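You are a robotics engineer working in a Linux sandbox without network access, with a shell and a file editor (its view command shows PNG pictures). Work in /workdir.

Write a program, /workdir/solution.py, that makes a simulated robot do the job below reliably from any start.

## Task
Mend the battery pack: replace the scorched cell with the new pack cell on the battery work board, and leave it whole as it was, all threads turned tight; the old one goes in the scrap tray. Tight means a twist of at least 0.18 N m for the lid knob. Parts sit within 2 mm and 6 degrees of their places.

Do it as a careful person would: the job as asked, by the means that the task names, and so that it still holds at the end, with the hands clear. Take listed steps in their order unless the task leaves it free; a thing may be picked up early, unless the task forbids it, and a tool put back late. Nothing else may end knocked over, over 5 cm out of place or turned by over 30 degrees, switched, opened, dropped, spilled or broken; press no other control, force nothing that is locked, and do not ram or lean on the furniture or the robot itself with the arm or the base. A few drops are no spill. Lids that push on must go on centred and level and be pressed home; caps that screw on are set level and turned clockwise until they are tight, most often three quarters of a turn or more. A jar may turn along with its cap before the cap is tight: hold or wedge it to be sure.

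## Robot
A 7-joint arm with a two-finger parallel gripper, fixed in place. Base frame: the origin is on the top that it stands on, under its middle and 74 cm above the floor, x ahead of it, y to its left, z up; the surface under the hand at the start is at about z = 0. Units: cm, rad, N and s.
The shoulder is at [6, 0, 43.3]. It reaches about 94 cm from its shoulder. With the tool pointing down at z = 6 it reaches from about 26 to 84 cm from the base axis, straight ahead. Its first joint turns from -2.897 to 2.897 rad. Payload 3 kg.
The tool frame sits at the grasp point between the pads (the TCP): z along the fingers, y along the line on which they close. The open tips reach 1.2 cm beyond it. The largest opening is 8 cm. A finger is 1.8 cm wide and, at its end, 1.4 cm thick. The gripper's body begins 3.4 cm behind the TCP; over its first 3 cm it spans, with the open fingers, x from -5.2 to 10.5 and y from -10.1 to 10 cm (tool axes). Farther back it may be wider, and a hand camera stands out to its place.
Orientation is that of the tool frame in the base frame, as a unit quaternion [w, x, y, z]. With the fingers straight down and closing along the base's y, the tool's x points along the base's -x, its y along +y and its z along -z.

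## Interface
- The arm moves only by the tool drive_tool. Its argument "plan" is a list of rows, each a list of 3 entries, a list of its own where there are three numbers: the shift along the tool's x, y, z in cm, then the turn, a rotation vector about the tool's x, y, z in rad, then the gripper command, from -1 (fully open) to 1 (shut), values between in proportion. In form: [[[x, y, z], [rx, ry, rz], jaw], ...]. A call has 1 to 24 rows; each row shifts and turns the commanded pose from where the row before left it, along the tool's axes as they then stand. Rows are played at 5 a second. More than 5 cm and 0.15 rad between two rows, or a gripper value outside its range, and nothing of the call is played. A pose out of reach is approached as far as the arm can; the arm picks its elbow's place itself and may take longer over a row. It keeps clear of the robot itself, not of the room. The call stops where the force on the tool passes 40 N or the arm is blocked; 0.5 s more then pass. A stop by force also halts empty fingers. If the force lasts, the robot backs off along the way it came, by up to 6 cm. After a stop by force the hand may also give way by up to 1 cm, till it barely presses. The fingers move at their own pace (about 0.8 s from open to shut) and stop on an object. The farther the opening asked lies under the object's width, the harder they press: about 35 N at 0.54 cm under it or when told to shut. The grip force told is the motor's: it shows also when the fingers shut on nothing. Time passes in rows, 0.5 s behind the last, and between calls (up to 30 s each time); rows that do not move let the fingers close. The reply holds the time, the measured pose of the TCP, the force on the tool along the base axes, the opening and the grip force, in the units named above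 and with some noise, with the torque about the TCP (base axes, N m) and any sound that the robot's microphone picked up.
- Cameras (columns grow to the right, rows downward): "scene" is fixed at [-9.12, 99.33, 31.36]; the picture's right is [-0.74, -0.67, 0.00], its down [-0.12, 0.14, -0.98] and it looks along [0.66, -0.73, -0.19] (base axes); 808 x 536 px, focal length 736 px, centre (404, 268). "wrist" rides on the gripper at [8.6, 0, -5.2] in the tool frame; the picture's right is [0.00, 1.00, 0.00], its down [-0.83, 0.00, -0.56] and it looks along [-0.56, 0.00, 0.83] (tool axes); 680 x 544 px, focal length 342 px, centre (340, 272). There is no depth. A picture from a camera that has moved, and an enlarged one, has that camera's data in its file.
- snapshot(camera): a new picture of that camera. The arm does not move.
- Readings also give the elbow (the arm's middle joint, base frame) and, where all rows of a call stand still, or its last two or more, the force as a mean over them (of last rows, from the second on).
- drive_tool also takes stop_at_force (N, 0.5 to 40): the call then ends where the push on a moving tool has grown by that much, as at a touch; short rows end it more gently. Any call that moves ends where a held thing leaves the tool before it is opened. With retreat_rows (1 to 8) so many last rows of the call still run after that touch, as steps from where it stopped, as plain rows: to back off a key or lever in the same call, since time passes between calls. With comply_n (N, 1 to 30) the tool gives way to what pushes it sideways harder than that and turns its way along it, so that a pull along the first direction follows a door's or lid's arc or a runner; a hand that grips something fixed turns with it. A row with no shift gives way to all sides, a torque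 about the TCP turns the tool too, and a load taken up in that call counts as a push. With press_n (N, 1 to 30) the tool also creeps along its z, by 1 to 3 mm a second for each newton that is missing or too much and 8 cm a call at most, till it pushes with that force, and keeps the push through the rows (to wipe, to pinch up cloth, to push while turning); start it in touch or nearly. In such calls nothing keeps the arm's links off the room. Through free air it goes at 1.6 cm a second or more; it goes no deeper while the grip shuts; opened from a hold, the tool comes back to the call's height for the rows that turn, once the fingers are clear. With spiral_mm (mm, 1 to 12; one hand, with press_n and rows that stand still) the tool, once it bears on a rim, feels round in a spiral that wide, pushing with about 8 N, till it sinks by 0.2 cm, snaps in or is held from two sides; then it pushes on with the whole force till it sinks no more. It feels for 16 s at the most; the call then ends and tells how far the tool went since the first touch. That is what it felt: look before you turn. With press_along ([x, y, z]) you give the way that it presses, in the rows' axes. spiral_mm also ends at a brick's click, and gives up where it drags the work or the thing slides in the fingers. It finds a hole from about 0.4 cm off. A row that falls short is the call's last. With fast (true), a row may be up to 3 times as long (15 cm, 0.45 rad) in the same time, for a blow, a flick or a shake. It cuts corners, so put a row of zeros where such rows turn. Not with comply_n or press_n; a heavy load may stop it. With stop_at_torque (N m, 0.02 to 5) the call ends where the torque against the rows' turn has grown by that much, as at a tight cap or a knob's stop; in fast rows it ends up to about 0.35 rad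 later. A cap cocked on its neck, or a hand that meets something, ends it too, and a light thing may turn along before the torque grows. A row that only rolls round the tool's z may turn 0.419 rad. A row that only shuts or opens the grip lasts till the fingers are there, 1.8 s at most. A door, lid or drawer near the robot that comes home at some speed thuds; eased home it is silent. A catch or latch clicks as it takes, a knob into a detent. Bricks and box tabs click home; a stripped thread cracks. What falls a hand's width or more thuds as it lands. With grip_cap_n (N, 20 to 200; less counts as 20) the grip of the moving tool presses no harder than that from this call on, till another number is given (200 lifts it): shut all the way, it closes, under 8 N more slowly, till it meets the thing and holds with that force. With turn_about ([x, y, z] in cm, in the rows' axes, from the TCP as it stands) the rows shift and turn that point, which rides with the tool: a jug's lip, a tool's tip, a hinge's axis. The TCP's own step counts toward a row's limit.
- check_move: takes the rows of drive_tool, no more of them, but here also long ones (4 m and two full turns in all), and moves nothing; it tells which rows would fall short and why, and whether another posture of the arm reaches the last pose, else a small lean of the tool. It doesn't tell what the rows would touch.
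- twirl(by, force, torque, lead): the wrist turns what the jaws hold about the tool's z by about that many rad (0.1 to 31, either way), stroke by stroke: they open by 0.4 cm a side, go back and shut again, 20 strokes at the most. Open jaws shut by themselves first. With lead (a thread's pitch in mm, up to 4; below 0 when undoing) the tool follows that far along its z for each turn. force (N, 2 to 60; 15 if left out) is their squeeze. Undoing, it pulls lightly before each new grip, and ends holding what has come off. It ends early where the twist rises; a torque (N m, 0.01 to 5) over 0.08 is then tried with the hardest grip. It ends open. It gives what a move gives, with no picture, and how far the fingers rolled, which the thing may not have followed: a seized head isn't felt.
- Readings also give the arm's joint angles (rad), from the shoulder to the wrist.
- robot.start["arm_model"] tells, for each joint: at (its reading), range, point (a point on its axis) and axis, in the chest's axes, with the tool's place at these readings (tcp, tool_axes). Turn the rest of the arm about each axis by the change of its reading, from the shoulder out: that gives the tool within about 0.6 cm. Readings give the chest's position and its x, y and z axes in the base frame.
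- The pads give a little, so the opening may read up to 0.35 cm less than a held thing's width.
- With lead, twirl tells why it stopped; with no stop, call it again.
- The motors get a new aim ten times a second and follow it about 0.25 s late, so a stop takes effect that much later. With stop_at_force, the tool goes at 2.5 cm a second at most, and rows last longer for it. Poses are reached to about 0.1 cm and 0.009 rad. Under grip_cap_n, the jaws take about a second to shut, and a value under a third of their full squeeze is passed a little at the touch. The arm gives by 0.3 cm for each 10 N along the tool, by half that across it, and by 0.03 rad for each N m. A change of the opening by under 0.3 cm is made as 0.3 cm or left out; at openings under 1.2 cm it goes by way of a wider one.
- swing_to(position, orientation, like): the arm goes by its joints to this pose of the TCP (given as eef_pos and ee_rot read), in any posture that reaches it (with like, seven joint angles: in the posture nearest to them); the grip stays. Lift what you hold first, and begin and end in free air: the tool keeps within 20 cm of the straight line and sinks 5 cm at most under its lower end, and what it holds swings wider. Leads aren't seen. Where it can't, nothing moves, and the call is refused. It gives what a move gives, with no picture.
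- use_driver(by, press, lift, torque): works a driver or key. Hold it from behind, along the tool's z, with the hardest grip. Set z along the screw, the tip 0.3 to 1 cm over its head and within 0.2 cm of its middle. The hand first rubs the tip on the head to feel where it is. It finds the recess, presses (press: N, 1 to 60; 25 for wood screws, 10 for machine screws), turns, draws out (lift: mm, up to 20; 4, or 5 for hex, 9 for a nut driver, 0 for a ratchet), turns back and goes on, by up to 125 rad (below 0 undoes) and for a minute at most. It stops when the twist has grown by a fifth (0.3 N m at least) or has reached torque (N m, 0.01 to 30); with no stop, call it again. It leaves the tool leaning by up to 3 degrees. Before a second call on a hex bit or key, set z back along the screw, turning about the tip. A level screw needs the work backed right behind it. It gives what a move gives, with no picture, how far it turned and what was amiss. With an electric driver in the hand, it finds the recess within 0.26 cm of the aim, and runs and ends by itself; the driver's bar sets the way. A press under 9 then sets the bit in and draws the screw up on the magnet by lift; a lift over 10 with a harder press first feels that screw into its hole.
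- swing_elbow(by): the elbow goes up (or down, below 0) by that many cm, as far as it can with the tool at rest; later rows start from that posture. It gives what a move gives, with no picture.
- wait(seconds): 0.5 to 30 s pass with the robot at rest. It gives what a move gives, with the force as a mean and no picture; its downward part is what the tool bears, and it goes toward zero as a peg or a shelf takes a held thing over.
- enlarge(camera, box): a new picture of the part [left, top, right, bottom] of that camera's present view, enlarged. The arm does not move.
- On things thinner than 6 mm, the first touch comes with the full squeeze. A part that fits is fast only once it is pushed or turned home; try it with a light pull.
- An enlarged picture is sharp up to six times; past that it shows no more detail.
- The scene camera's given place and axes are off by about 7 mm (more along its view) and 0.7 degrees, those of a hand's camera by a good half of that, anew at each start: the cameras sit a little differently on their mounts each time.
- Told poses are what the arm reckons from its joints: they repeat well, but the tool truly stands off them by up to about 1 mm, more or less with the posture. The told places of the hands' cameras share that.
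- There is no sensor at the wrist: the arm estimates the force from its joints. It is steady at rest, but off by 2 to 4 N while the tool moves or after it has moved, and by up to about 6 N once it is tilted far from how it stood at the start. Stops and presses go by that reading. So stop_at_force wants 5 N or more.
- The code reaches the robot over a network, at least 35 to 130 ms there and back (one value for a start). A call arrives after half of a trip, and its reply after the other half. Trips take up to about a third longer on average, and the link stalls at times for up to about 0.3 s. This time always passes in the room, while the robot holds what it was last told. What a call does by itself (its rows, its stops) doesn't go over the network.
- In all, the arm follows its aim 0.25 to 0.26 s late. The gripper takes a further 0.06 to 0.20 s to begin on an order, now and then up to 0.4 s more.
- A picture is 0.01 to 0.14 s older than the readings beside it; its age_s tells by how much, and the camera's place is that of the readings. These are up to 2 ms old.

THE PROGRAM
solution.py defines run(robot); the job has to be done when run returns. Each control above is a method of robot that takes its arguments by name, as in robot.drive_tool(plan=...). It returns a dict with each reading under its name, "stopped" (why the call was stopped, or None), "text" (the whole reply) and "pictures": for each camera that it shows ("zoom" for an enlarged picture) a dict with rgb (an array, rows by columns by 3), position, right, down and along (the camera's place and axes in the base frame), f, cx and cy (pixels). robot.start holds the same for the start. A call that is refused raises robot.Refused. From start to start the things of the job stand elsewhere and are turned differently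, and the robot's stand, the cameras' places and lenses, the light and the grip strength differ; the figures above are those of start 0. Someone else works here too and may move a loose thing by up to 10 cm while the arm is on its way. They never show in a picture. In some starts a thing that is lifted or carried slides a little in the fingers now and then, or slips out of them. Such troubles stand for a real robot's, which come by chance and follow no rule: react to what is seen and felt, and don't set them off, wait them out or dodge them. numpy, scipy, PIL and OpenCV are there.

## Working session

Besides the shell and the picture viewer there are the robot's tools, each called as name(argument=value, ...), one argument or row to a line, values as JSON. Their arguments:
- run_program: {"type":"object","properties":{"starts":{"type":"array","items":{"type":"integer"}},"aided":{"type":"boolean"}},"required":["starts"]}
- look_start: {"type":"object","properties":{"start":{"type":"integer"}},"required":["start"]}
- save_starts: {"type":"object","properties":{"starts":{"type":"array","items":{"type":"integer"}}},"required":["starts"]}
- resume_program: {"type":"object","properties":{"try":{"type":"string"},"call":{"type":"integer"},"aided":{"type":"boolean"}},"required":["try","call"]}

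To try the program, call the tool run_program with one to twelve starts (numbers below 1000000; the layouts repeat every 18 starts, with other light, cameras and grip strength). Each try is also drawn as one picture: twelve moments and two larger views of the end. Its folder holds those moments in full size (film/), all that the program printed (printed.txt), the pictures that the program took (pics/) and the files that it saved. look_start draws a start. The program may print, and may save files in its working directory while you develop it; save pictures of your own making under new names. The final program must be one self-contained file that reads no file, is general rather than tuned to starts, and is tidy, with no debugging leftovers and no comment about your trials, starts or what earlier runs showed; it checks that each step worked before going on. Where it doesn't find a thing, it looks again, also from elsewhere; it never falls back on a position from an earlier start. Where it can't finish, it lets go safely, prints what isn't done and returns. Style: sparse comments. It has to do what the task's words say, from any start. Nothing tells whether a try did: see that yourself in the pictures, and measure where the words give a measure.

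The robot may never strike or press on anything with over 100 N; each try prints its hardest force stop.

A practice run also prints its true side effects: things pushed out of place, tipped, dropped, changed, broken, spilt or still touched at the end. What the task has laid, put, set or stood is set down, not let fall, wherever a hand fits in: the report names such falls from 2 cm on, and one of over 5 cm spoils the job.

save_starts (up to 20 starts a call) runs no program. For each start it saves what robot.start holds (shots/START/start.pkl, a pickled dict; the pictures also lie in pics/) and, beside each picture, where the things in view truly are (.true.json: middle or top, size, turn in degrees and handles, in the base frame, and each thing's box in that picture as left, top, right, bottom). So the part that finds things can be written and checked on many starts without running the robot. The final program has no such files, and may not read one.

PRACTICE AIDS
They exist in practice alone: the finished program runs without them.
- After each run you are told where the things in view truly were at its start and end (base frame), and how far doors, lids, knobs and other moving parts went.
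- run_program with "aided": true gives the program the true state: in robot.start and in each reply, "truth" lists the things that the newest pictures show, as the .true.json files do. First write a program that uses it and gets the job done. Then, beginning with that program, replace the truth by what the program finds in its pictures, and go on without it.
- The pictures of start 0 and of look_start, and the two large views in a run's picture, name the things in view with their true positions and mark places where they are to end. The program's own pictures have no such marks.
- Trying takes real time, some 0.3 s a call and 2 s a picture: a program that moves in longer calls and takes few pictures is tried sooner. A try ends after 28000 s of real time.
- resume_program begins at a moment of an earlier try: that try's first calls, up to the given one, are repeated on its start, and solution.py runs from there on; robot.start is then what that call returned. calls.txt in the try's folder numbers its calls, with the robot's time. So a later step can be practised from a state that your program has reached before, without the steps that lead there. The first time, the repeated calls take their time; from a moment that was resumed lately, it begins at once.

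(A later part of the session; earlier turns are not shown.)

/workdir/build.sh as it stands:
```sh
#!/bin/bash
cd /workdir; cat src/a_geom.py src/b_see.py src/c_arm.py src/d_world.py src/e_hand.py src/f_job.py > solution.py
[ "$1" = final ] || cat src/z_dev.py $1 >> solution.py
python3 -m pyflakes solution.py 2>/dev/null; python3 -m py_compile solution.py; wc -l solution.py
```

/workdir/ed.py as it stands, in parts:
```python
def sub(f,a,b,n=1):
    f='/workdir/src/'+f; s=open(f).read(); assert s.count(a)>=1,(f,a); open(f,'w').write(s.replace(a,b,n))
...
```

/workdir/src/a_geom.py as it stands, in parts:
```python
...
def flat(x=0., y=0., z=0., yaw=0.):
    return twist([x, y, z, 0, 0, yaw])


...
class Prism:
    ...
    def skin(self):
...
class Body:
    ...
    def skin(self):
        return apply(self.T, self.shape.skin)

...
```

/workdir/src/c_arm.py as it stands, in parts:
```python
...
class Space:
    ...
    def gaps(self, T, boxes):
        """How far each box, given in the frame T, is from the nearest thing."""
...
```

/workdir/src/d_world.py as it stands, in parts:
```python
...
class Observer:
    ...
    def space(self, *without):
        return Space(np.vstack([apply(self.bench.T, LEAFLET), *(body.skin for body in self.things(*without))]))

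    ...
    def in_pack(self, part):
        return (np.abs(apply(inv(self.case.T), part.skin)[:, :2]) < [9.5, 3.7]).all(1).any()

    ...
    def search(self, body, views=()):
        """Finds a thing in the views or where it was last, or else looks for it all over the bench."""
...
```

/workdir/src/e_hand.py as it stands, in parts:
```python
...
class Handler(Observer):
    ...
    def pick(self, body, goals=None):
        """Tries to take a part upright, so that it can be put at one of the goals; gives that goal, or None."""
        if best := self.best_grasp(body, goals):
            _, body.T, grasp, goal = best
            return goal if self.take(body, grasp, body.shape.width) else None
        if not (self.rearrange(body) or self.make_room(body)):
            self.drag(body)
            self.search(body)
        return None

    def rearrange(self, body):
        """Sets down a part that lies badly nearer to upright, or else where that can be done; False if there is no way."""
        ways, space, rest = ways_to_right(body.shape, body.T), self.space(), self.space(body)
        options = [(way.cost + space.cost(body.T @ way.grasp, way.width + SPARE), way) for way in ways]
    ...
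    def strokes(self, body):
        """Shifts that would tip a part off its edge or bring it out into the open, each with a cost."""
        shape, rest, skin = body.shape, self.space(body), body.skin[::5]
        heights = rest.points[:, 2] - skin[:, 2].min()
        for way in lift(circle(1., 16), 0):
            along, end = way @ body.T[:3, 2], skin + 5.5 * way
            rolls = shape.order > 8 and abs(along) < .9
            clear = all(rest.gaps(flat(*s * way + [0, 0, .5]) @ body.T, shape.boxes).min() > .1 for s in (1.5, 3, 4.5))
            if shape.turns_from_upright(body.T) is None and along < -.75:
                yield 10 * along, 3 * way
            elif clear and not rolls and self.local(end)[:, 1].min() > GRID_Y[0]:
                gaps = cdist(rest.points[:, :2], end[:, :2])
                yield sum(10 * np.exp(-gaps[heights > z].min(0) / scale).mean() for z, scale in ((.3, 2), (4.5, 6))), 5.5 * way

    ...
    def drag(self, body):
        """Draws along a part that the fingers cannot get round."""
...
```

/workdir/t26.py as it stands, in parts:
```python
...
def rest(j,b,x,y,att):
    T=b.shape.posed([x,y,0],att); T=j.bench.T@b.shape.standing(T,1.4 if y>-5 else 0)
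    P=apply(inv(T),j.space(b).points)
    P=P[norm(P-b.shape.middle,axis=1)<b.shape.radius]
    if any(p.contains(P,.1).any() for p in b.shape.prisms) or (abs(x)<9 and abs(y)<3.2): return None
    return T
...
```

```bash
cd /workdir && cat src/d_world.py
```

```text
# Knowing what stands where

GRID_X, GRID_Y = np.arange(-45, 45.1), np.arange(-22, 15.1)
TALL, FAINT_OUTLINE = 12., .05


class Observer:
    """Keeps track of the things on the bench and moves the hand among them."""

    def __init__(self, robot):
        self.robot, self.arm = robot, Arm(robot)
        self.bench, self.case = Body(BENCH), Body(CASE)
        self.tray, self.lid = Body(TRAY, name='scrap tray'), Body(LID, name='lid')
        self.contact, self.new = Body(CONTACT, name='contact board'), Body(CELL, name='new cell')
        self.old, self.cells = Body(OLD_CELL, name='scorched cell'), []
        self.knobs = [Body(KNOB, name=f'{which} lid knob') for which in ('first', 'second')]
        self.held = self.grip = self.ground = self.slot = None

    def things(self, *without):
        bodies = (self.bench, self.case, self.tray, self.lid, self.contact, self.new, self.old, *self.cells, *self.knobs)
        return [body for body in bodies if body.T is not None and body not in (self.held, *without)]

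    def space(self, *without):
        return Space(np.vstack([apply(self.bench.T, LEAFLET), *(body.skin for body in self.things(*without))]))

    def local(self, P):
        return apply(inv(self.bench.T), P)

    def in_tray(self, p):
        return self.tray.T is not None and (np.abs(apply(inv(self.tray.T), p)[:2]) < [5.4, 3.9]).all()

    def in_pack(self, part):
        return (np.abs(apply(inv(self.case.T), part.skin)[:, :2]) < [9.5, 3.7]).all(1).any()

    def level(self, p):
        """The height of what a thing at p would rest on."""
        if self.in_tray(p):
            return self.tray.T[2, 3] + TRAY_FLOOR
        x, y, _ = self.local(p)
        return BOARD_TOP if abs(x) < 29 and abs(y - 5) < 10 else 0.

    def in_work_area(self, p):
        x, y, _ = self.local(p)
        return abs(x) < 55 and -30 < y < (15.3 if abs(x) < 26 else 24)

    def seat(self, x, z):
        return self.case.T @ flat(x, 0, z)

    def route(self, goal):
        """Poses up, across and above goal, as low as leaves room."""
        arm, space = self.arm, self.space()
        boxes = hand_boxes(arm.opening)

        def room(tool):
            gap = space.gaps(tool, boxes).min()
            return min(gap, space.gaps(tool @ self.grip, self.held.shape.boxes).min()) if self.held else gap

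        margin = min(1.2, max(.45, min(room(arm.aim), room(goal)) - .05))
        far = norm((goal - arm.aim)[:2, 3]) > 6 or abs(wrist_turn(goal) - wrist_turn(arm.aim)) > .4
        for z in np.arange(max(arm.aim[2, 3], goal[2, 3]), 46):
            start, end = (frame([*T[:2, 3], z], T[:3, :3]) for T in (arm.aim, goal))
            way = [start, straightened(start), straightened(end), end]
            # A long move with hand and forearm nearly in line can roll the wrist over.
            if far and any(posture(tool)[1] < .2 for tool in [way[1], *glide(*way[1:3], 4)]):
                continue
            if all(room(tool) > margin for a, b in zip(way, way[1:]) for tool in [a, *glide(a, b, .8)]):
                return way
        raise Trouble('there is no free way for the hand')

    def travel(self, goal):
        """Goes up, across and down to goal; False where something is in the way down."""
        arm, step = self.arm, 2.5 if self.held else 3.5
        for _ in range(3):
            arm.resync()
            *way, end = self.route(goal)
            low = flat(z=np.clip(TALL, goal[2, 3], end[2, 3]) - goal[2, 3]) @ goal
            if arm.go(*way, step=step):
                arm.raise_elbow()
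                if arm.go(end, low, step=step):
                    break
            arm.unwind()
        else:
            raise Trouble('the arm did not get through')
        if arm.go(goal, step=.5, stop_at_force=14):
            return True
        arm.go(low, step=1.2)
        return False

    def view_of(self, p, height, yaw):
        """A picture of the place p from above, facing as nearly along yaw as there is room for."""
        space = self.space()
        options = product((0, 5, 10, 16), (0, 6, 14), np.arange(-3, 3.1, .5))
        for back, extra, turn in sorted(options, key=lambda option: option[0] + option[1] + 12 * abs(option[2])):
            tool = flat(p[0], p[1], height + extra, yaw + turn) @ flat(-back) @ DOWN
            if reachable(tool) and space.gaps(tool, hand_boxes(8)).min() > 1.5:
                self.travel(tool)
                return self.arm.look()
        raise OutOfReach('a place cannot be looked at')

    def views_of(self, p, height):
        """Pictures of the place p from three sides."""
        turns = np.array([-2.1, 0, 2.1]) * (1 if wrist_turn(self.arm.aim) < 0 else -1)
        views = []
        for turn in turns:
            with suppress(OutOfReach):
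                views.append(self.view_of(p, height, mid_heading(p) + turn))
        return views

    def find_bench(self):
        arm, scene = self.arm, Camera()
        arm.open(8)
        arm.rise(max(38 - arm.aim[2, 3], 0), step=3)
        for attempt in range(8):
            if attempt % 4 == 0:
                score, T = match_bench(View(self.robot.snapshot(camera='scene')['pictures']['scene'], scene), step=1.)
            else:
                azimuth = (attempt % 4 - 2) * .9
                arm.go(flat(yaw=azimuth) @ flat(45, 0, 45) @ DOWN)
                score, T = match_bench(arm.look(), step=1.)
            tools = [T @ flat(z=38, yaw=yaw) @ DOWN for yaw in (0, np.pi / 2, np.pi)]
            tools = [tool for tool in tools if reachable(tool)]
            if score > .9 and tools and arm.go(min(tools, key=lambda tool: abs(wrist_turn(tool)))):
                view = arm.look()
                balance(view, match_bench(view, T)[1])
                score, T = match_bench(view, T, .3)
                if score > 1.1:
                    self.assume_pack(T)
                    return view
        raise Trouble('the battery pack was not found')

    def assume_pack(self, T):
        self.bench.T = self.case.T = T
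        self.lid.T = self.seat(0, LID_SEAT)
        for knob, x in zip(self.knobs, STUDS):
            knob.T = self.seat(x, KNOB_SEAT)

    def measure_pack(self, views):
        """Measures the closed pack and the hand camera's mount together."""
        mount = [.4, .4, .4, .01, .01, .01]
        fit(views, [(knob, [1, 1, 0, 0, 0, 0]) for knob in self.knobs], [self.lid], (1., .7, .5, .3), mount)
        a, b = (knob.T[:2, 3] for knob in self.knobs)
        self.assume_pack(flat(*(a + b) / 2, 0, np.arctan2(*(b - a)[::-1])))
        for knob in self.knobs:
            self.align_lobes(knob, views)
        loose = [(body, [1, 1, 0, 0, 0, .1]) for body in (*self.knobs, self.lid, self.case)]
        shares = fit(views, loose, [self.bench], (.3, .2, .12, .06), mount)
        return min(shares) > .4 and norm(self.case.T[:3, 3] - self.bench.T[:3, 3]) < .3

    def survey(self):
        """Measures the pack from all round, maps the bench and finds the tray and the new cell."""
        self.arm.camera.fix = np.eye(4)
        views = [self.find_bench()]
        stands = [(-4, -11, 28, np.pi / 2), (4, -1, 21, -np.pi / 2), (-7, 1, 19, 0), (6, -3, 19, np.pi), (0, 0, 16.5, 0)]
        for tool in sorted((self.bench.T @ flat(*stand) @ DOWN for stand in stands), key=wrist_turn):
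            views.append(self.view_of(tool[:3, 3], tool[2, 3], heading(tool)))
        if not self.measure_pack(views):
            return False
        self.contact.T = self.seat(0, CONTACT_SEAT)
        self.cells = [Body(CELL, self.seat(x, CELL_SEAT)) for x in SLOTS]
        self.map_ground(views)
        self.search(self.tray, views)
        self.search(self.new, views)
        return True

    def map_ground(self, views):
        """Notes, on a grid round the pack, the height of bare table and bare board."""
        x, y = np.meshgrid(GRID_X, GRID_Y)
        on_board = (np.abs(x) < 29) & (np.abs(y - 5) < 10)
        self.ground = np.full(x.shape, np.nan)
        for colour, z, where in (('wood', 0, ~on_board), ('board', BOARD_TOP, on_board)):
            for view in views:
                image = cv2.GaussianBlur(share(cv2.blur(view.rgb, (3, 3)), colour) * view.clear(), (0, 0), 1.5)
                self.ground[where & (view.plan(image, self.bench.T @ flat(z=z), GRID_X, GRID_Y) > .7)] = z

    def footprint(self, body, margin):
        """The cells of the grid that lie within margin of a thing."""
        cells = (self.local(apply(body.T, body.shape.corners))[:, :2] - [GRID_X[0], GRID_Y[0]]).round().astype(np.int32)
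        mask = cv2.fillConvexPoly(np.zeros(self.ground.shape, np.uint8), cv2.convexHull(cells), 1)
        return cv2.dilate(mask, cv2.getStructuringElement(cv2.MORPH_ELLIPSE, (2 * margin + 1,) * 2)) > 0

    def align_lobes(self, knob, views):
        trials = []
        for yaw in np.arange(-2, 2) * TURN / 32:
            trial = Body(KNOB, knob.T @ flat(yaw=yaw))
            quality = fit(views, [on_ground(trial, .3)], self.things(knob), (.3, .12, .06))[0]
            trials.append((quality, trial.T))
        quality, knob.T = max(trials, key=first)
        return quality

    def measure(self, body, views, reach=.5):
        """Corrects the pose of a resting thing; False, with the pose kept, where it is not seen there."""
        before = body.T
        quality = fit(views, [on_ground(body)], self.things(body), (reach, reach / 2, .12, .06))[0]
        if body.shape is KNOB:
            quality = self.align_lobes(body, views)
        seen = quality > (.2 if body.confirmed else .42)
        if not seen:
            body.T = before
        return seen

    def resting(self, shape, T):
        """The nearest pose in which a thing lies flat on the ground."""
        middle, spin = apply(T, shape.middle), shape.spin(T)
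        up = (T @ spin)[2, :3]
        rest = shape.ups[(shape.ups @ up).argmax()]
        turn = unit(np.cross(rest, up)) * np.arccos(min(up @ rest, 1))
        return shape.standing(shape.posed(middle, T @ spin @ twist([0, 0, 0, *turn])), self.level(middle)) @ inv(spin)

    def could_rest(self, body):
        """Whether a thing in this pose neither floats nor reaches into the bench."""
        space, corners = self.space(), apply(body.T, body.shape.corners)
        low = apply(inv(body.T), space.points[space.points[:, 2] < SLOT_RIM])
        low = low[norm(low - body.shape.middle, axis=1) < body.shape.radius]
        return (space.gaps(body.T, body.shape.boxes).min() < .7 and min(p[2] - self.level(p) for p in corners) > -.4
                and not any(prism.contains(low, .3).any() for prism in body.shape.prisms))

    def free_seats(self, shape):
        """The places in the pack into which a thing of this shape could have fallen."""
        cells = [(self.slot, CELL_SEAT)] * (self.slot is not None)
        places = {KNOB: [(x, KNOB_LOOSE) for x in STUDS], LID: [(0, LID_SEAT)], CONTACT: [(0, CONTACT_SEAT)], TRAY: []}
        seats = [self.seat(*place) for place in places.get(shape, cells)]
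        return [T for T in seats if all(norm((body.T - T)[:3, 3]) > 1 for body in self.things() if body.shape.order == shape.order > 1)]

    def rough_poses(self, shape, patches):
        """Poses whose silhouettes agree with the patches, with that agreement and whether they lean; best first."""
        found = []
        for p, view in whereabouts(patches, shape, self.level, self.in_work_area)[:3]:
            for leaning, group in enumerate(attitudes(shape)):
                for attitude in group:
                    trial = Body(shape, shape.posed(p, attitude))
                    for _ in range(0 if leaning else 2):
                        height = apply(shape.standing(trial.T, self.level(trial.middle)), shape.middle)[2]
                        trial.T = shape.posed(view.on_level(view.project(p), height)[0], attitude)
                    agreement = overlay(patches, trial, 1 if leaning else 1e-3)
                    if agreement > .3 and self.in_work_area(trial.middle):
                        found.append((agreement, trial.T, leaning))
        return sorted(found, key=first, reverse=True)

    def recognise(self, shape, views, last=None):
        """The pose of a missing thing in the views, however it lies, or None."""
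        others, trials = self.things(), []
        patches = [Patches(view, shape, others) for view in views]
        reaches = (min(.4 * shape.radius, 1), .5, .25, .12, .06)
        phases = [flat(yaw=yaw) for yaw in np.arange(3 if shape is KNOB else 1) * TURN / 24]

        def refine(T, leaning):
            trial = Body(shape, T if leaning else self.resting(shape, T))
            loose = (trial, [1, 1, 1, .2, .2, .3], T @ flat(*shape.middle)) if leaning else on_ground(trial)
            quality = fit(views, [loose], others, reaches)[0]
            odds = (1 if leaning else 1.2) * (1 if self.could_rest(trial) else .5)
            trials.append((odds * quality ** 2 * overlay(patches, Body(shape, trial.T), 1, rounds=1), trial.T))
            return trial.T

        kinds = Counter()
        for _, T, leaning in self.rough_poses(shape, patches):
            kind = leaning, np.abs((T @ shape.spin(T))[2, :3]).argmax()
            kinds[kind] += 1
            starts = [T] if shape is TRAY else [T, Body(shape, T).turned_over()]
            for start, phase in product(starts, phases) if kinds[kind] <= 2 else ():
                found = refine(start @ phase, leaning)
                corners = apply(found, shape.corners)
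                if leaning and corners[:, 2].min() < self.level(corners.mean(0)) + .6:
                    refine(found, False)
        if last is not None:
            refine(last, True)
            for seat, phase in product(self.free_seats(shape), phases):
                if norm((seat - last)[:2, 3]) < 8:
                    trial = Body(shape, seat @ phase)
                    quality = fit(views, [(trial, [.3, .3, .3, .03, .03, .1])], others)[0]
                    trials.append(((quality > .6) * quality ** 2, trial.T))
        if trials and shape is CONTACT:
            best = max(trials, key=first)[1]
            for shift in SLOTS:
                refine(best @ flat(shift), True)
        score, T = max(trials, key=first, default=(0, None))
        self.trials = trials
        return T if score > .2 else None

    def look_closely(self, shape, T):
        top = apply(T, shape.corners)[:, 2].max()
        views = self.views_of(apply(T, shape.middle), np.clip(top + 7, 17, 24))
        return self.recognise(shape, views, T) if views else None

    def search(self, body, views=()):
        """Finds a thing in the views or where it was last, or else looks for it all over the bench."""
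        shape, last, body.T = body.shape, body.T, None
        T = self.recognise(shape, views) if views else self.look_closely(shape, last)
        along, views = heading(self.bench.T), []
        stands = [(apply(self.bench.T, [x, y, 0]), 28, along + quarters * np.pi / 2) for x, y, quarters in
                  ((0, -13, 1), (-24, -13, 1), (-18, 2, 2), (0, 3, -1), (18, 2, 0), (24, -13, 1), (-10, 4, 0), (10, 4, 2),
                   (-38, 0, 0), (38, 0, 2))]
        if last is not None:
            stands = [(apply(last, shape.middle), 28, heading(self.arm.aim) + turn) for turn in (0, 2.5)] + stands
        while T is None:
            if not stands:
                raise Missing(f'the {body.name} was not found')
            with suppress(OutOfReach):
                views.append(self.view_of(*stands.pop(0)))
            found = self.rough_poses(shape, [Patches(view, shape, self.things()) for view in views[-2:]])
            for _, rough, _ in sorted(found, key=itemgetter(2))[:1]:
                T = self.look_closely(shape, rough)
        body.T = T
        body.confirmed = last is not None and norm(body.middle - apply(last, shape.middle)) < .3
        if last is not None and shape.order == 1 and T[:3, 0] @ last[:3, 0] < 0:
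            body.T = T @ flat(yaw=np.pi)
        if shape.order > 8 and T[2, 2] < -.7:
            body.T = body.turned_over()
        if shape is CELL:
            self.find_plus_end(body)

    def find_plus_end(self, cell):
        """Turns a cell's frame so that z points to the end with the button."""
        outlines = []
        for z, way in ((CELL_LENGTH, 1), (0, -1)):
            end, axis, outline = apply(cell.T, [0, 0, z]), way * cell.T[:3, 2], FAINT_OUTLINE
            if axis[2] > -.4:
                yaw = heading(self.arm.aim) if axis[2] > .9 else np.arctan2(-axis[1], -axis[0])
                view = self.view_of(end + 5 * axis, end[2] + 7, yaw)
                self.measure(cell, [view])
                face = cell.T @ flat(z=z)
                if in_sight(view, view.clear(), apply(face, lift(circle(.5), 0)), self.things(cell)).all():
                    outline = button_outline(self.arm.zoom(view, face[:3, 3]), face)
            outlines.append(outline)
        if outlines[1] > outlines[0]:
            cell.T = cell.turned_over()

    def inspect_case(self):
        """Looks along the pack with an empty hand and measures where the case now stands."""
        for attempt in range(3):
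            yaws = heading(self.case.T) + np.array([0, np.pi])
            yaw = min(yaws, key=lambda yaw: abs(wrap(yaw - heading(self.arm.aim))))
            view = self.view_of(self.case.T[:3, 3], 16.5 + 3 * attempt, yaw + attempt * np.pi / 2)
            if self.measure(self.case, [view], .3 + .3 * attempt):
                return view
        raise Trouble('the case is not where it was')
```

```bash
cd /workdir && cat src/z_dev.py && cat ed.py && cat x7.py | head -60 && cat mkres.py
```

```text
import time as _time, pickle as _pickle, traceback as _tb, builtins as _b
np.set_printoptions(suppress=True, precision=3, linewidth=200)
_f = open('log.txt', 'w')
def print(*a):
    _f.write(' '.join(str(x) for x in a) + '\n'); _f.flush()
    if str(a[0]).startswith('Stopped'): _b.print(*a)
class _Robot:
    def __init__(s, r):
        s.r, s.start, s.Refused, s.n, s.rec, s.t0, s.job, s.truth = r, r.start, r.Refused, 0, [], _time.time(), None, None
        s.rec.append(('start', {}, s.slim(r.start)))
    def slim(s, r):
        r = dict(r)
        if r.get('pictures'): r['pictures'] = {c: {k: v for k, v in p.items() if k != 'rgb'} for c, p in r['pictures'].items()}
        return r
    def __getattr__(s, name):
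        def call(**k):
            r = getattr(s.r, name)(**k); s.n += 1; s.rec.append((name, k, s.slim(r)))
            if r.get('truth'): s.truth = r['truth']
            if 'eef_pos' in r:
                extra = [l for l in r['text'].split('\n') if l and not l.startswith(('chest', 'elbow', 'truth', 'time', 'eef', 'ee_', 'force', 'mean', 'ft_', 'grip_', 'joint', 'stops so'))]
                a = s.job.arm; w, x, y, z = r['ee_rot']; T = frame(r['eef_pos'], Rotation.from_quat([x, y, z, w]).as_matrix())
                loc = s.job.local(T[:3, 3]) if s.job.bench.T is not None else T[:3, 3]
                print(f"#{s.n} {r['time']} {name[:5]} {len(k.get('plan', ()))}", {a: b for a, b in k.items() if a != 'plan'} or '', loc.round(2), 'w%.2f' % wrist_turn(T), 'e', (T - a.aim)[:3, 3].round(2), (untwist(T @ inv(a.aim))[3:] * 1e3).round(), 'F', r['force'], r['ft_torque'][2], 'g', r['grip_width'], r['grip_force'], 'q7', r['joint angles'][6], ' | '.join(extra)[:160])
            else: print(f'#{s.n} {name}', '' if name == 'snapshot' else r['text'][:120])
            return r
        return call
def _pose(job, T):
    if T is None or job.bench.T is None: return None
    L = inv(job.bench.T) @ T
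    return np.r_[L[:3, 3], np.degrees([heading(L), tilt(L)])].round(2)
def _wrap(name):
    fn = getattr(Mender, name)
    def w(self, *a, **k):
        b = a[0] if a and isinstance(a[0], Body) else self.held
        nm = (b.name or 'case') if b else ''
        t = _time.process_time()
        if name not in _QUIET: print('>>', name, nm)
        r = fn(self, *a, **k)
        print('<<', name, nm, r if isinstance(r, (bool, int, float, np.bool_, np.floating)) else '', _pose(self, b.T) if b else '', 'cpu %.1f' % (_time.process_time() - t),
              *(('grip', (untwist(DOWN @ self.grip @ flat(yaw=-heading(DOWN @ self.grip))) * [1, 1, 1, 57.3, 57.3, 57.3])[:5].round(2), 'seen', (untwist(DOWN @ self.seen_grip @ flat(yaw=-heading(DOWN @ self.seen_grip))) * [1, 1, 1, 57.3, 57.3, 57.3])[:5].round(2), round(self.grip_quality, 2)) if name in ('seize', 'check_grip') and self.held else ()))
        if name == 'survey': print('CAM', untwist(self.arm.camera.fix), self.arm.camera.gain, self.bench.T[:3, 3], _pose(self, self.tray.T), _pose(self, self.new.T))
        if name in ('search', 'sits'): print('TRUTH', [(t['name'], self.local(t['centre']).round(1), t.get('tilt')) for t in self.robot.truth or () if 'centre' in t and t['name'][:4] != 'batt'])
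        return r
    setattr(Mender, name, w)
_QUIET = ('measure', 'seize', 'check_grip', 'comes_off', 'sits', 'ring_contrast')
for _n in 'survey search find_plus_end look_closely measure take seize check_grip pick drag make_room set_down park rearrange unscrew comes_off find_scorched scrap remove lower_on insert mount sits screw_on tighten withdraw'.split():
    _wrap(_n)
_fit = fit
def fit(views, loose, *a, **k):
    q = _fit(views, loose, *a, **k)
    import sys
    who = sys._getframe(1).f_code.co_name
    if who not in ('align_lobes', '<genexpr>', 'refine'): print('   fit', who, np.round(q, 2))
    return q
_bo = button_outline
def button_outline(view, T):
    r = _bo(view, T); print('   outline', round(float(r), 3), view.T.tolist() and '', (inv(view.T) @ T)[:3].round(4).tolist()); return r
_init = Mender.__init__
def _i(self, robot): robot.job = self; _init(self, robot)
Mender.__init__ = _i
_run = run
def run(robot):
    r = _Robot(robot)
    try: _run(r)
    except Exception: print(_tb.format_exc()); _b.print('EXC', _tb.format_exc()[-300:])
    finally:
        print('END', r.n, 'calls', round(_time.time() - r.t0), 's real')
        _pickle.dump(r.rec, open('rec.pkl', 'wb'))
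def sub(f,a,b,n=1):
    f='/workdir/src/'+f; s=open(f).read(); assert s.count(a)>=1,(f,a); open(f,'w').write(s.replace(a,b,n))
def between(f,a,b,new):
    f='/workdir/src/'+f; s=open(f).read(); i=s.index(a); j=s.index(b,i) if b else len(s); open(f,'w').write(s[:i]+new+s[j:])
A,B,C,W,H,J,Z='a_geom.py b_see.py c_arm.py d_world.py e_hand.py f_job.py z_dev.py'.split()

_S = [{'pos': [64.24, 16.44, 16.55], 'T': {'bench': [[0.70881, -0.70539, 0.0, 64.26731], [0.70539, 0.70881, 0.0, 16.46264], [0.0, 0.0, 1.0, 0.0], [0.0, 0.0, 0.0, 1.0]], 'case': [[0.7085, -0.70571, 0.0, 64.28187], [0.70571, 0.7085, 0.0, 16.39661], [0.0, 0.0, 1.0, 0.0], [0.0, 0.0, 0.0, 1.0]], 'tray': [[0.70734, -0.70687, 0.0, 78.21365], [0.70687, 0.70734, 0.0, 31.65244], [0.0, 0.0, 1.0, 1.4], [0.0, 0.0, 0.0, 1.0]], 'lid': [[0.70743, -0.70676, -0.00582, 64.2941], [0.70678, 0.70743, 0.00284, 16.38754], [0.00211, -0.00613, 0.99998, 8.54099], [0.0, 0.0, 0.0, 1.0]], 'contact': [[0.70881, -0.70518, -0.01744, 64.22145], [0.7054, 0.70861, 0.01702, 16.46108], [0.00036, -0.02436, 0.9997, 8.70219], [0.0, 0.0, 0.0, 1.0]], 'new': [[0.70702, -0.70719, 0.00366, 65.76479], [0.7072, 0.707, -0.0054, 18.02378], [0.00124, 0.00641, 0.99998, 2.2229], [0.0, 0.0, 0.0, 1.0]], 'old': [[-0.0009, -1.0, -0.0, 75.47332], [1.0, -0.0009, -0.0, 29.11784], [0.0, -0.0, 1.0, 1.8], [0.0, 0.0, 0.0, 1.0]]}, 'knobs': [[[0.93723, -0.34871, 0.0, 59.45629], [0.34871, 0.93723, 0.0, 11.59283], [0.0, 0.0, 1.0, 10.76577], [0.0, 0.0, 0.0, 1.0]], [[0.52254, -0.85261, -0.0, 79.43745], [0.85261, 0.52254, -0.0, 18.76716], [0.0, -0.0, 1.0, 0.0], [0.0, 0.0, 0.0, 1.0]]], 'cells': [[[0.70806, -0.70615, 0.0, 61.20691], [0.70615, 0.70806, 0.0, 13.39674], [0.0, 0.0, 1.0, 2.2], [0.0, 0.0, 0.0, 1.0]], [[0.70806, -0.70615, 0.0, 62.72924], [0.70615, 0.70806, 0.0, 14.91497],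 [0.0, 0.0, 1.0, 2.2], [0.0, 0.0, 0.0, 1.0]], [[0.70806, -0.70615, 0.0, 64.25157], [0.70615, 0.70806, 0.0, 16.4332], [0.0, 0.0, 1.0, 2.2], [0.0, 0.0, 0.0, 1.0]], [[0.70806, -0.70615, 0.0, 67.29622], [0.70615, 0.70806, 0.0, 19.46966], [0.0, 0.0, 1.0, 2.2], [0.0, 0.0, 0.0, 1.0]]], 'slot': 2.15, 'name': 'second lid knob', 'ground': ['...........................................................................................', '...........................................................................................', '...........................................................................................', '  .........................................................................................', '     ......................................................................................', '       ....................................................................................', '           ................................................................................', '           ................................................................................', '           ................................................................................', '          .................................................................................', '          .................................................................................', '         ..................................................................................', '         ..................................................................................', '        ...................................................................................', '       ....................................................................................', '       ....................................................................................',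 '      .....................................................................................', '      ...................................         ......................... ...............', '     ..........  bbbbbbbbbbbbbbbbbbbbbbb           bbbbbbbbbbbbbbbbbbbbbbb  ...............', '     ..........  bbbbbbbb     bbbbbbb                 bbbbbb             b  ...............', '   ............  bbbbbbbb    bbbbbbb                   bbbbb                ...............', '...............  bbbbbbbbb  bbbbbbbb                   bbbbb                ...............', '...............     bbbbb    bbbbbbb                   bbbbb                ...............', '...............     bbbbb    bbbbbbb                   bbbbb                ...............', '...............  bbbbbbbb    bbbbbbb                   bbbbb                ...............', ' .............   bbbbbbbb   bbbbbbbbb                  bbbbb                ...............', ' .............   bbbbbbbbbbbbbbbbbbbbbbb           bbbbbbbbb                ...............', '..............   bbbbbbbbbbbbbbbbbbbbbbbbbbbbbbbbbbbbbbbbbbb                ...............', '..............   bbbbbbbbbbbbbbbbbbbbbbbbbbbbbbbbbbbbbbbbbbbbbbbbbbbb   bb  ...............', '...............  bbbbbbbbbbbbbbbbbbbbbbbbbbbbbbbbbbbbbbbbbbbbbbbbbbbbbbbbb  ...............', '...............  bbbbbbbbbbbbbbbbbbbbbbbbbbbbbbbbbbbbbbbbbbbbbbbbbbbbbbbbb  ...............', '...............  bbbbbbbbbbbbbbbbbbbbbbbbbbbbbbbbbbbbbbbbbbbbbbbbbbbbbbbbb  ...............', '...............  bbbbbbbbbbbbbbbbbbbbbbbbbbbbbbbbbbbbbbbbbbbbbbbbbbbbbbbbb  ...............', '...............  bbbbbbbbbbbbbbbbbbbbbbbbbbbbbbbbbbbbbbbbbbbbbbbbbbbbbbbbb  ...............', '...............  bbbbbbbbbbbbbbbbbbbbbbbbbbbbbbbbbbbbbbbbbbbbbbbbbbbbbbbbb  ...............',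 '...............  bbbbbbbbbbbbbbbbbbbbbbbbbbbbbbbbbbbbbbbbbbbbbbbbbbbbbbbbb  ...............', '...............  bbbbbbbbbbbbbbbbbbbbbbbbbbbbbbbbbbbbbbbbbbbbbbbbbbbbbbbbb  ...............', '...............                                                             ...............'], 'fix': [0.073, 0.457, 0.746, 0.002, 0.007, 0.001], 'gain': [0.964, 0.984, 0.966]}, {'pos': [58.44, 9.06, 21.15], 'T': {'bench': [[0.70435, -0.70986, 0.0, 60.55791], [0.70986, 0.70435, 0.0, 20.10926], [0.0, 0.0, 1.0, 0.0], [0.0, 0.0, 0.0, 1.0]], 'case': [[0.70438, -0.70982, 0.0, 60.5352], [0.70982, 0.70438, 0.0, 20.13595], [0.0, 0.0, 1.0, 0.0], [0.0, 0.0, 0.0, 1.0]], 'tray': [[0.7079, -0.70631, 0.0, 74.5111], [0.70631, 0.7079, 0.0, 35.29056], [0.0, 0.0, 1.0, 1.4], [0.0, 0.0, 0.0, 1.0]], 'lid': [[0.70518, -0.70903, 0.0, 60.55481], [0.70903, 0.70518, 0.0, 20.11398], [0.0, 0.0, 1.0, 8.5], [0.0, 0.0, 0.0, 1.0]], 'contact': [[0.70438, -0.70982, 0.0, 60.5352], [0.70982, 0.70438, 0.0, 20.13595], [0.0, 0.0, 1.0, 8.7], [0.0, 0.0, 0.0, 1.0]], 'new': [[1.0, 0.0, 0.0, 40.78935], [0.0, 1.0, 0.0, 5.04648], [0.0, 0.0, 1.0, 1.4], [0.0, 0.0, 0.0, 1.0]], 'old': None}, 'knobs': [[[-0.8318, -0.36609, 0.41724, 57.20824], [0.20374, -0.90057, -0.384, 11.84292], [0.51634, -0.23441, 0.82368, 1.71329], [0.0, 0.0, 0.0, 1.0]], [[0.71078, -0.70341, 0.0, 65.3434], [0.70341, 0.71078, 0.0, 24.92879], [0.0, 0.0, 1.0, 10.7], [0.0, 0.0, 0.0, 1.0]]], 'cells': [[[0.70438, -0.70982, 0.0, 57.50636], [0.70982, 0.70438, 0.0, 17.08373], [0.0, 0.0, 1.0, 2.2], [0.0, 0.0, 0.0, 1.0]], [[0.70438, -0.70982, 0.0, 59.02078], [0.70982, 0.70438, 0.0, 18.60984], [0.0, 0.0, 1.0, 2.2], [0.0, 0.0, 0.0, 1.0]], [[0.70438, -0.70982, 0.0, 60.5352], [0.70982, 0.70438, 0.0, 20.13595], [0.0, 0.0, 1.0, 2.2], [0.0, 0.0, 0.0, 1.0]], [[0.70438, -0.70982, 0.0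, 62.04963], [0.70982, 0.70438, 0.0, 21.66206], [0.0, 0.0, 1.0, 2.2], [0.0, 0.0, 0.0, 1.0]], [[0.70438, -0.70982, 0.0, 63.56405], [0.70982, 0.70438, 0.0, 23.18817], [0.0, 0.0, 1.0, 2.2], [0.0, 0.0, 0.0, 1.0]]], 'slot': None, 'name': 'first lid knob', 'ground': ['...........................................................................................', '...........................................................................................', '...........................................................................................', '...........................................................................................', '...........................................................................................', '   ........................................................................................', '      .....................................................................................', '        ...................................................................................', '           ................................................................................', '           ................................................................................', '          .................................................................................', '         ..................................................................................', '         ..................................................................................', '        ...................................................................................', '        ...................................................................................', '       ....................................................................................', '       ....................................................................................',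 '      ...................................   ...............................................', '      .........  bbbbbbbbbbbbbbbbbbbbbbb           bbbbbbbbbbbbbbbbbbbbbbb  ...............', '     ..........  bbbbbbbb     bbbbbbb                 bbbbbb             b  ...............', '    ...........  bbbbbbbb     bbbbbb                   bbbbb                ...............', '  .............  bbbbbbbbbb bbbbbbbb                   bbbbb                ...............', '...............  bbbbbbbbb   bbbbbbb                   bbbbb                ...............', '...............  bbbbbbbb    bbbbbbb                   bbbbb                ...............', '...............  bbbbbbbb   bbbbbbbb                   bbbbb                ...............', '...............  bbb  bbb bbbbbbbbbbb                  bbbbb                ...............', '...............  bb   bbbbbbbbbbbbbbbbbb           bbbbbbbbb                ...............', '...............  b   bbbbbbbbbbbbbbbbbbbbbbbbbbbbbbbbbbbbbbb                ...............', '...............     bbbbbbbbbbbbbbbbbbbbbbbbbbbbbbbbbbbbbbbbbbbbbbbbbbb     ...............', '...............  b bbbbbbbbbbbbbbbbbbbbbbbbbbbbbbbbbbbbbbbbbbbbbbbbbbbbbbb  ...............', '...............  b bbbbbbbbbbbbbbbbbbbbbbbbbbbbbbbbbbbbbbbbbbbbbbbbbbbbbbb  ...............', '..............   bbbbbbbbbbbbbbbbbbbbbbbbbbbbbbbbbbbbbbbbbbbbbbbbbbbbbbbbb  ...............', '..............   bbbbbbbbbbbbbbbbbbbbbbbbbbbbbbbbbb< truncated 11929 characters >0.0], [0.0, 0.0, 0.0, 1.0]], 'contact': [[0.78788, 0.61583, 0.0, 57.61565], [0.61583, -0.78788, -0.0, 10.76228], [0.0, 0.0, -1.0, 1.44], [0.0, 0.0, 0.0, 1.0]], 'new': [[0.70806, -0.70613, -0.00497, 55.18289], [0.70614, 0.70807, 0.0015, 21.39201], [0.00246, -0.00457, 0.99999, 2.22039], [0.0, 0.0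, 0.0, 1.0]], 'old': [[0.70671, -0.7075, -0.0, 67.51585], [0.7075, 0.70671, -0.0, 34.99606], [0.0, 0.0, 1.0, 1.8], [0.0, 0.0, 0.0, 1.0]]}, 'knobs': [[[-0.70449, 0.70971, -0.0, 56.64825], [-0.70971, -0.70449, 0.0, 7.18951], [0.0, 0.0, 1.0, 0.0], [0.0, 0.0, 0.0, 1.0]], [[0.65024, 0.75973, -0.0, 57.89716], [0.75973, -0.65024, -0.0, 14.75694], [-0.0, -0.0, -1.0, 1.47], [0.0, 0.0, 0.0, 1.0]]], 'cells': [[[0.70709, -0.70712, 0.0, 50.57843], [0.70712, 0.70709, 0.0, 16.92663], [0.0, 0.0, 1.0, 2.2], [0.0, 0.0, 0.0, 1.0]], [[0.70709, -0.70712, 0.0, 52.09868], [0.70712, 0.70709, 0.0, 18.44694], [0.0, 0.0, 1.0, 2.2], [0.0, 0.0, 0.0, 1.0]], [[0.70709, -0.70712, 0.0, 53.61892], [0.70712, 0.70709, 0.0, 19.96725], [0.0, 0.0, 1.0, 2.2], [0.0, 0.0, 0.0, 1.0]], [[0.70709, -0.70712, 0.0, 56.65941], [0.70712, 0.70709, 0.0, 23.00788], [0.0, 0.0, 1.0, 2.2], [0.0, 0.0, 0.0, 1.0]]], 'slot': 2.15, 'name': 'contact board', 'ground': ['...........................................................................................', '...........................................................................................', '...........................................................................................', ' ..........................................................................................', '    .......................................................................................', '      .....................................................................................', '         ..................................................................................', '           ................................................................................', '            ...............................................................................', '           ................................................................................',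 '           ................................................................................', '          .................................................................................', '          .................................................................................', '         ..................................................................................', '         ..................................................................................', '        ...................................................................................', '        ...................................................................................', '       ..................................         .........................................', '      .........  bbbbbbbbbbbbbbbbbbbbbbb           bbbbbbbbbbbbbbbbbbbbbbb  ...............', '      .........  bbbbbbbb     bbbbbbb                 bbbbbb             b  ...............', '.    ..........  bbbbbbbbbb bbbbbbbb                   bbbbb                ...............', '...............  bbbbbbbbb  bbbbbbbb                   bbbbb                ...............', '...............  bbbbbbbb    bbbbbbb                   bbbbb                ...............', '...............  bbbbbbbb    bbbbbbb                   bbbbb                ...............', '...............  bbbbbbbb   bbbbbbbb                   bbbbb                ...............', '...............  bbbbbbbb bbbbbbbbbbb                 bbbbbb                ...............', '...............  bbbbbbbbbbbbbbbbbbbbbbb           bbbbbbbbb                ...............', '...............  bbbbbbbbbbbbbbbbbbbbbbbbbbbbbbbbbbbbbbbbbbb                ...............', '...............  bbbbbbbbbbbbbbbbbbbbbbbbbbbbbbbbbbbb bbbbbbbbbbbbbbbbbbbb  ...............',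 '...............  bbbbbbbbbbbbbbbbbbbbbbbbbbbbbbbbbbbb  bbbbbbbbbbbbbbbbbbb  ...............', '...............  bbbbbbbbbbbbbbbbbbbbbbbbbbbbbbbbbbbbbbbbbbbbbbbbbbbbbbbbb  ...............', '...............  bbbbbbbbbbbbbbbbbbbbbbbbbbbbbbbbbbbbbbbbbbbbbbbbbbbbbbbbb  ...............', '...............  bbbbbbbbbbbbbbbbbbbbbbbbbbbbbbbbbbbbbbbbbbbbbbbbbbbbbbbbb  ...............', '...............  bbbbbbbbbbbbbbbbbbbbbbbbbbbbbbbbbbbbbbbbbbbbbbbbbbbbbbbbb  ...............', '...............  bbbbbbbbbbbbbbbbbbbbbbbbbbbbbbbbbbbbbbbbbbbbbbbbbbbbbbbbb  ...............', '...............  bbbbbbbbbbbbbbbbbbbbbbbbbbbbbbbbbbbbbbbbbbbbbbbbbbbbbbbbb  ...............', '...............  bbbbbbbbbbbbbbbbbbbbbbbbbbbbbbbbbbbbbbbbbbbbbbbbbbbbbbbbb  ...............', '...............                                                             ...............'], 'fix': [-0.266, 0.229, -0.144, 0.007, -0.004, 0.008], 'gain': [0.794, 0.845, 0.839]}, {'pos': [66.41, 22.17, 21.08], 'T': {'bench': [[0.7082, -0.70601, 0.0, 53.62133], [0.70601, 0.7082, 0.0, 19.87955], [0.0, 0.0, 1.0, 0.0], [0.0, 0.0, 0.0, 1.0]], 'case': [[0.70777, -0.70645, 0.0, 53.61909], [0.70645, 0.70777, 0.0, 19.89544], [0.0, 0.0, 1.0, 0.0], [0.0, 0.0, 0.0, 1.0]], 'tray': [[0.70915, -0.70506, 0.0, 67.62575], [0.70506, 0.70915, 0.0, 34.96097], [0.0, 0.0, 1.0, 1.4], [0.0, 0.0, 0.0, 1.0]], 'lid': [[0.70817, -0.70604, 0.0, 53.61439], [0.70604, 0.70817, 0.0, 19.87809], [0.0, 0.0, 1.0, 8.5], [0.0, 0.0, 0.0, 1.0]], 'contact': [[0.70777, -0.70645, 0.0, 53.61909], [0.70645, 0.70777, 0.0, 19.89544], [0.0, 0.0, 1.0, 8.7], [0.0, 0.0, 0.0, 1.0]], 'new': [[1.0, 0.0, 0.0, 56.74143], [0.0, 1.0, 0.0, 9.32798], [0.0, 0.0, 1.0, 0.0], [0.0, 0.0, 0.0, 1.0]], 'old': None}, 'knobs': [[[0.7083, 0.70591, -0.0, 66.27466], [-0.70591, 0.7083, 0.0, 14.27555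], [0.0, -0.0, 1.0, 0.0], [0.0, 0.0, 0.0, 1.0]], [[-0.02722, -0.43749, -0.89881, 64.16586], [-0.02686, -0.8985, 0.43816, 23.92729], [-0.99927, 0.03607, 0.01271, 2.78066], [0.0, 0.0, 0.0, 1.0]]], 'cells': [[[0.70777, -0.70645, 0.0, 50.57569], [0.70645, 0.70777, 0.0, 16.85772], [0.0, 0.0, 1.0, 2.2], [0.0, 0.0, 0.0, 1.0]], [[0.70777, -0.70645, 0.0, 52.09739], [0.70645, 0.70777, 0.0, 18.37658], [0.0, 0.0, 1.0, 2.2], [0.0, 0.0, 0.0, 1.0]], [[0.70777, -0.70645, 0.0, 53.61909], [0.70645, 0.70777, 0.0, 19.89544], [0.0, 0.0, 1.0, 2.2], [0.0, 0.0, 0.0, 1.0]], [[0.70777, -0.70645, 0.0, 55.14079], [0.70645, 0.70777, 0.0, 21.4143], [0.0, 0.0, 1.0, 2.2], [0.0, 0.0, 0.0, 1.0]], [[0.70777, -0.70645, 0.0, 56.66248], [0.70645, 0.70777, 0.0, 22.93316], [0.0, 0.0, 1.0, 2.2], [0.0, 0.0, 0.0, 1.0]]], 'slot': None, 'name': 'second lid knob', 'ground': ['...........................................................................................', '...........................................................................................', '...........................................................................................', '...........................................................................................', '...........................................................................................', '  .........................................................................................', '     ......................................................................................', '       ....................................................................................', '           ................................................................................', '           ................................................................................', '           ................................................................................',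 '          .................................................................................', '          .............................  ..................................................', '         ............................... ..................................................', '         ..................................................................................', '        ...................................................................................', '        ...................................................................................', '       ..................................         .........................................', '      .........  bbbbbbbbbbbbbbbbbbbbbbb           bbbbbbbbbbbbbbbbbbbbbbb  ...............', '      .........  bbbbbbbb     bbbbbbb                 bbbbbb             b  ...............', '     ..........  bbbbbbbb   bbbbbbbb                   bbbbb                ...............', '     ..........  bbbbbbbbb  bbbbbbbb                   bbbbb                ...............', '...............  bbbbbbbb    bbbbbbb                   bbbbb                ...............', '...............  bbbbbbbb    bbbbbbb                   bbbbb                ...............', '...............  bbbbbbbb   bbbbbbbb                   bbbbb                ...............', '...............  bbbbbbbb bbbbbbbbbbb                  bbbbb                ...............', '...............  bbbbbbbbbbbbbbbbbbbbbbb           bbbbbbbbb                ...............', '...............  bbbbbbbbbbbbbbbbbbbbbbbbbbbbbbbbbbbbbbbbbbb                ...............', '...............  bbbbbbbbbbbbbbbbbbbbbbbbbbbbbbbbbbbbbbbbbbbbbbbbbbbbb      ...............', '...............  bbbbbbbbbbbbbbbbbbbbbbbbbbbbbbbbbbbbbbbbbbbbbbbbbbbbbbbbb  ...............',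 '...............  bbbbbbbbbbbbbbbbbbbbbbbbbbbbbbbbbbbbbbbbbbbbbbbbbbbbbbbbb  ...............', '...............  bbbbbbbbbbbbbbbbbbbbbbbbbbbbbbbbbbbbbbbbbbbbbbbbbbbbbbbbb  ...............', '...............  bbbbbbbbbbbbbbbbbbbbbbbbbbbbbbbbbbbbbbbbbbbbbbbbbbbbbbbbb  ...............', '...............  bbbbbbbbbbbbbbbbbbbbbbbbbbbbbbbbbbbbbbbbbbbbbbbbbbbbbbbbb  ...............', '...............  bbbbbbbbbbbbbbbbbbbbbbbbbbbbbbbbbbbbbbbbbbbbbbbbbbbbbbbbb  ...............', '...............  bbbbbbbbbbbbbbbbbbbbbbbbbbbbbbbbbbbbbbbbbbbbbbbbbbbbbbbbb  ...............', '...............  bbbbbbbbbbbbbbbbbbbbbbbbbbbbbbbbbbbbbbbbbbbbbbbbbbbbbbbbb  ...............', '...............                                                             ...............'], 'fix': [0.019, 0.009, 0.129, 0.005, -0.009, -0.002], 'gain': [0.937, 0.933, 0.917]}]
def _steps(self):
    c = min(_S, key=lambda c: norm(np.array(c['pos']) - self.robot.start['eef_pos']))
    for n, T in c['T'].items(): getattr(self, n).T = None if T is None else np.array(T)
    for k, T in zip(self.knobs, c['knobs']): k.T = np.array(T)
    self.cells = [Body(CELL, np.array(T)) for T in c['cells']]; self.slot = c['slot']
    self.ground = np.array([[{' ': np.nan, '.': 0, 'b': 1.4}[v] for v in r] for r in c['ground']])
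    self.arm.camera.fix, self.arm.camera.gain = twist(c['fix']), np.float32(c['gain']); self.arm.jaw = 1 - self.arm.opening / 4
    b = next(b for b in self.things() if b.name == c['name']); b.confirmed = True
    if _DRAG: return [('drag', lambda: (self.drag(b), self.search(b))), ('shift', self.shift, b)]
    return [('shift', self.shift, b)]
Mender.steps = _steps
_DRAG = True
"""mkres.py: writes x7.py, which takes up the job from the captured stuck states"""
import pickle,glob,base64,zlib,numpy as np,re
S={}
for f in sorted(glob.glob('v/st_*.pkl')): S.update(pickle.load(open(f,'rb')))
out=[]
for run,c in S.items():
    rec=pickle.load(open(f'runs/{run}/rec.pkl','rb')); log=open(f'runs/{run}/log.txt').read()
    cam=re.search(r'CAM \[([^\]]*)\] \[([^\]]*)\]',log); n=c['n']
    t=[x['time'] for _,_,x in rec[:n+1] if 'time' in x][-1]
    calls=[l.split() for l in open(f'runs/{run}/calls.txt') if l[0].isdigit()]
    k=[int(l[0]) for l in calls if abs(float(l[1])-t)<.06 and l[3] not in('snapshot','enlarge')][-1]
    pos=[x['eef_pos'] for _,_,x in rec[:n+1] if 'eef_pos' in x][-1]
    L=lambda T: None if T is None else np.round(T,5).tolist()
    out.append(dict(pos=pos,T={a:L(T) for a,T in c['T'].items()},knobs=L(c['knobs']),cells=L(c['cells']),slot=None if c['slot'] is None else float(c['slot']),name=c['name'],
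        ground=[''.join(' ' if np.isnan(v) else '.' if v==0 else 'b' for v in r) for r in c['ground']],fix=list(map(float,cam[1].split())),gain=list(map(float,cam[2].split()))))
    print(run,'call',k,c['name'])
open('x7.py','w').write('\n_S = '+repr(out)+'''
def _steps(self):
    c = min(_S, key=lambda c: norm(np.array(c['pos']) - self.robot.start['eef_pos']))
    for n, T in c['T'].items(): getattr(self, n).T = None if T is None else np.array(T)
    for k, T in zip(self.knobs, c['knobs']): k.T = np.array(T)
    self.cells = [Body(CELL, np.array(T)) for T in c['cells']]; self.slot = c['slot']
    self.ground = np.array([[{' ': np.nan, '.': 0, 'b': 1.4}[v] for v in r] for r in c['ground']])
    self.arm.camera.fix, self.arm.camera.gain = twist(c['fix']), np.float32(c['gain']); self.arm.jaw = 1 - self.arm.opening / 4
    b = next(b for b in self.things() if b.name == c['name']); b.confirmed = True
    if _DRAG: return [('drag', lambda: (self.drag(b), self.search(b))), ('shift', self.shift, b)]
    return [('shift', self.shift, b)]
Mender.steps = _steps
_DRAG = True
''')
```

```bash
cd /workdir && cp -r src old/src_021 && python3 - <<'E'
from ed import *
sub(H,"""        shape, rest, skin = body.shape, self.space(body), body.skin[::5]
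        heights = rest.points[:, 2] - skin[:, 2].min()
""","""        shape, rest, firm, skin = body.shape, self.space(body), self.space(body, *self.knobs), body.skin[::5]
        heights = rest.points[:, 2] - skin[:, 2].min()
""")
sub(H,"clear = all(rest.gaps(flat(*s * way","clear = all(firm.gaps(flat(*s * way")
sub(H,"""            self.drag(body)
            self.search(body)
        return None
""","""            self.drag(body)
            self.search(body)
            for knob in self.knobs:
                if knob is not body and cdist(knob.skin, body.skin).min() < 2 and not self.in_pack(knob):
                    self.search(knob)
        return None
""")
sub(W,"        self.trials = trials\n","")
E
./build.sh x7.py; ls runs | tail -30
```

```text
1898 solution.py
016_start14
016_start3
016_start9
017_start0
017_start14
017_start3
017_start9
018_start0
018_start1
018_start13
018_start14
018_start16
018_start2
018_start4
018_start6
018_start7
018_start8
019_start6
020_start100
020_start101
020_start102
020_start103
020_start104
020_start105
020_start106
020_start107
020_start114
020_start115
021_start103
022_start107
```

resume_program(
  try="020_start107",
  call=348,
  aided=true,
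)

```text
start 107: the program ran to its end; ended at 692 s after 96 calls; force stops 0; side effects: none; picture: runs/023_start107/film.png
truly, at the start (base frame, cm): pack cell middle [61.2, 6.3, 5.4], turned 45.0 degrees; pack cell middle [62.7, 7.8, 5.4], turned 45.0 degrees; pack cell middle [64.2, 9.4, 5.4], turned 45.0 degrees; pack cell middle [53.4, -4.9, 4.7], turned 30.0 degrees; pack cell middle [67.2, 12.4, 5.4], turned 45.0 degrees; pack lid middle [64.2, 9.4, 9.6], turned 45.0 degrees; lid knob middle [59.4, 4.5, 11.4], turned 45.0 degrees; lid knob middle [69.0, 14.2, 11.4], turned 45.0 degrees; scorched cell middle [65.7, 10.9, 5.4], turned 45.0 degrees; scrap top [78.1, 24.4, 1.8], turned 45.0 degrees; grey work t-shirt middle [20.9, -39.6, 4.4], its own corners (two of the hem, then the upper outer ends) [[28.1, -45.7, 0.3], [18.9, -40.2, 0.2], [35.7, -36.2, 1.2], [21.6, -48.7, 0.1]], the middle of its top edge [15.4, -29.6, 0.5], 12% lying open
truly, at the end (base frame, cm): pack cell middle [61.2, 6.3, 5.5], turned 46.0 degrees; pack cell middle [62.7, 7.8, 5.5], turned 46.0 degrees; pack cell middle [64.2, 9.3, 5.5], turned 46.0 degrees; pack cell middle [65.7, 10.9, 5.5], turned -35.0 degrees; pack cell middle [67.2, 12.4, 5.5], turned 45.0 degrees; contact board middle [59.5, -12.5, 0.8], turned 0.0 degrees; pack lid middle [77.8, -4.0, 1.1], turned 45.0 degrees; lid knob middle [69.1, -7.8, 0.8], turned 125.0 degrees; lid knob middle [76.5, 7.3, 0.8], turned 93.0 degrees; scorched cell middle [77.1, 23.1, 5.1], turned 50.0 degrees; scrap top [78.1, 24.4, 1.8], turned 45.0 degrees; cell case middle [64.2, 9.4, 6.4], turned 45.0 degrees; battery work board middle [60.7, 12.9, 1.6], turned 45.0 degrees
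```

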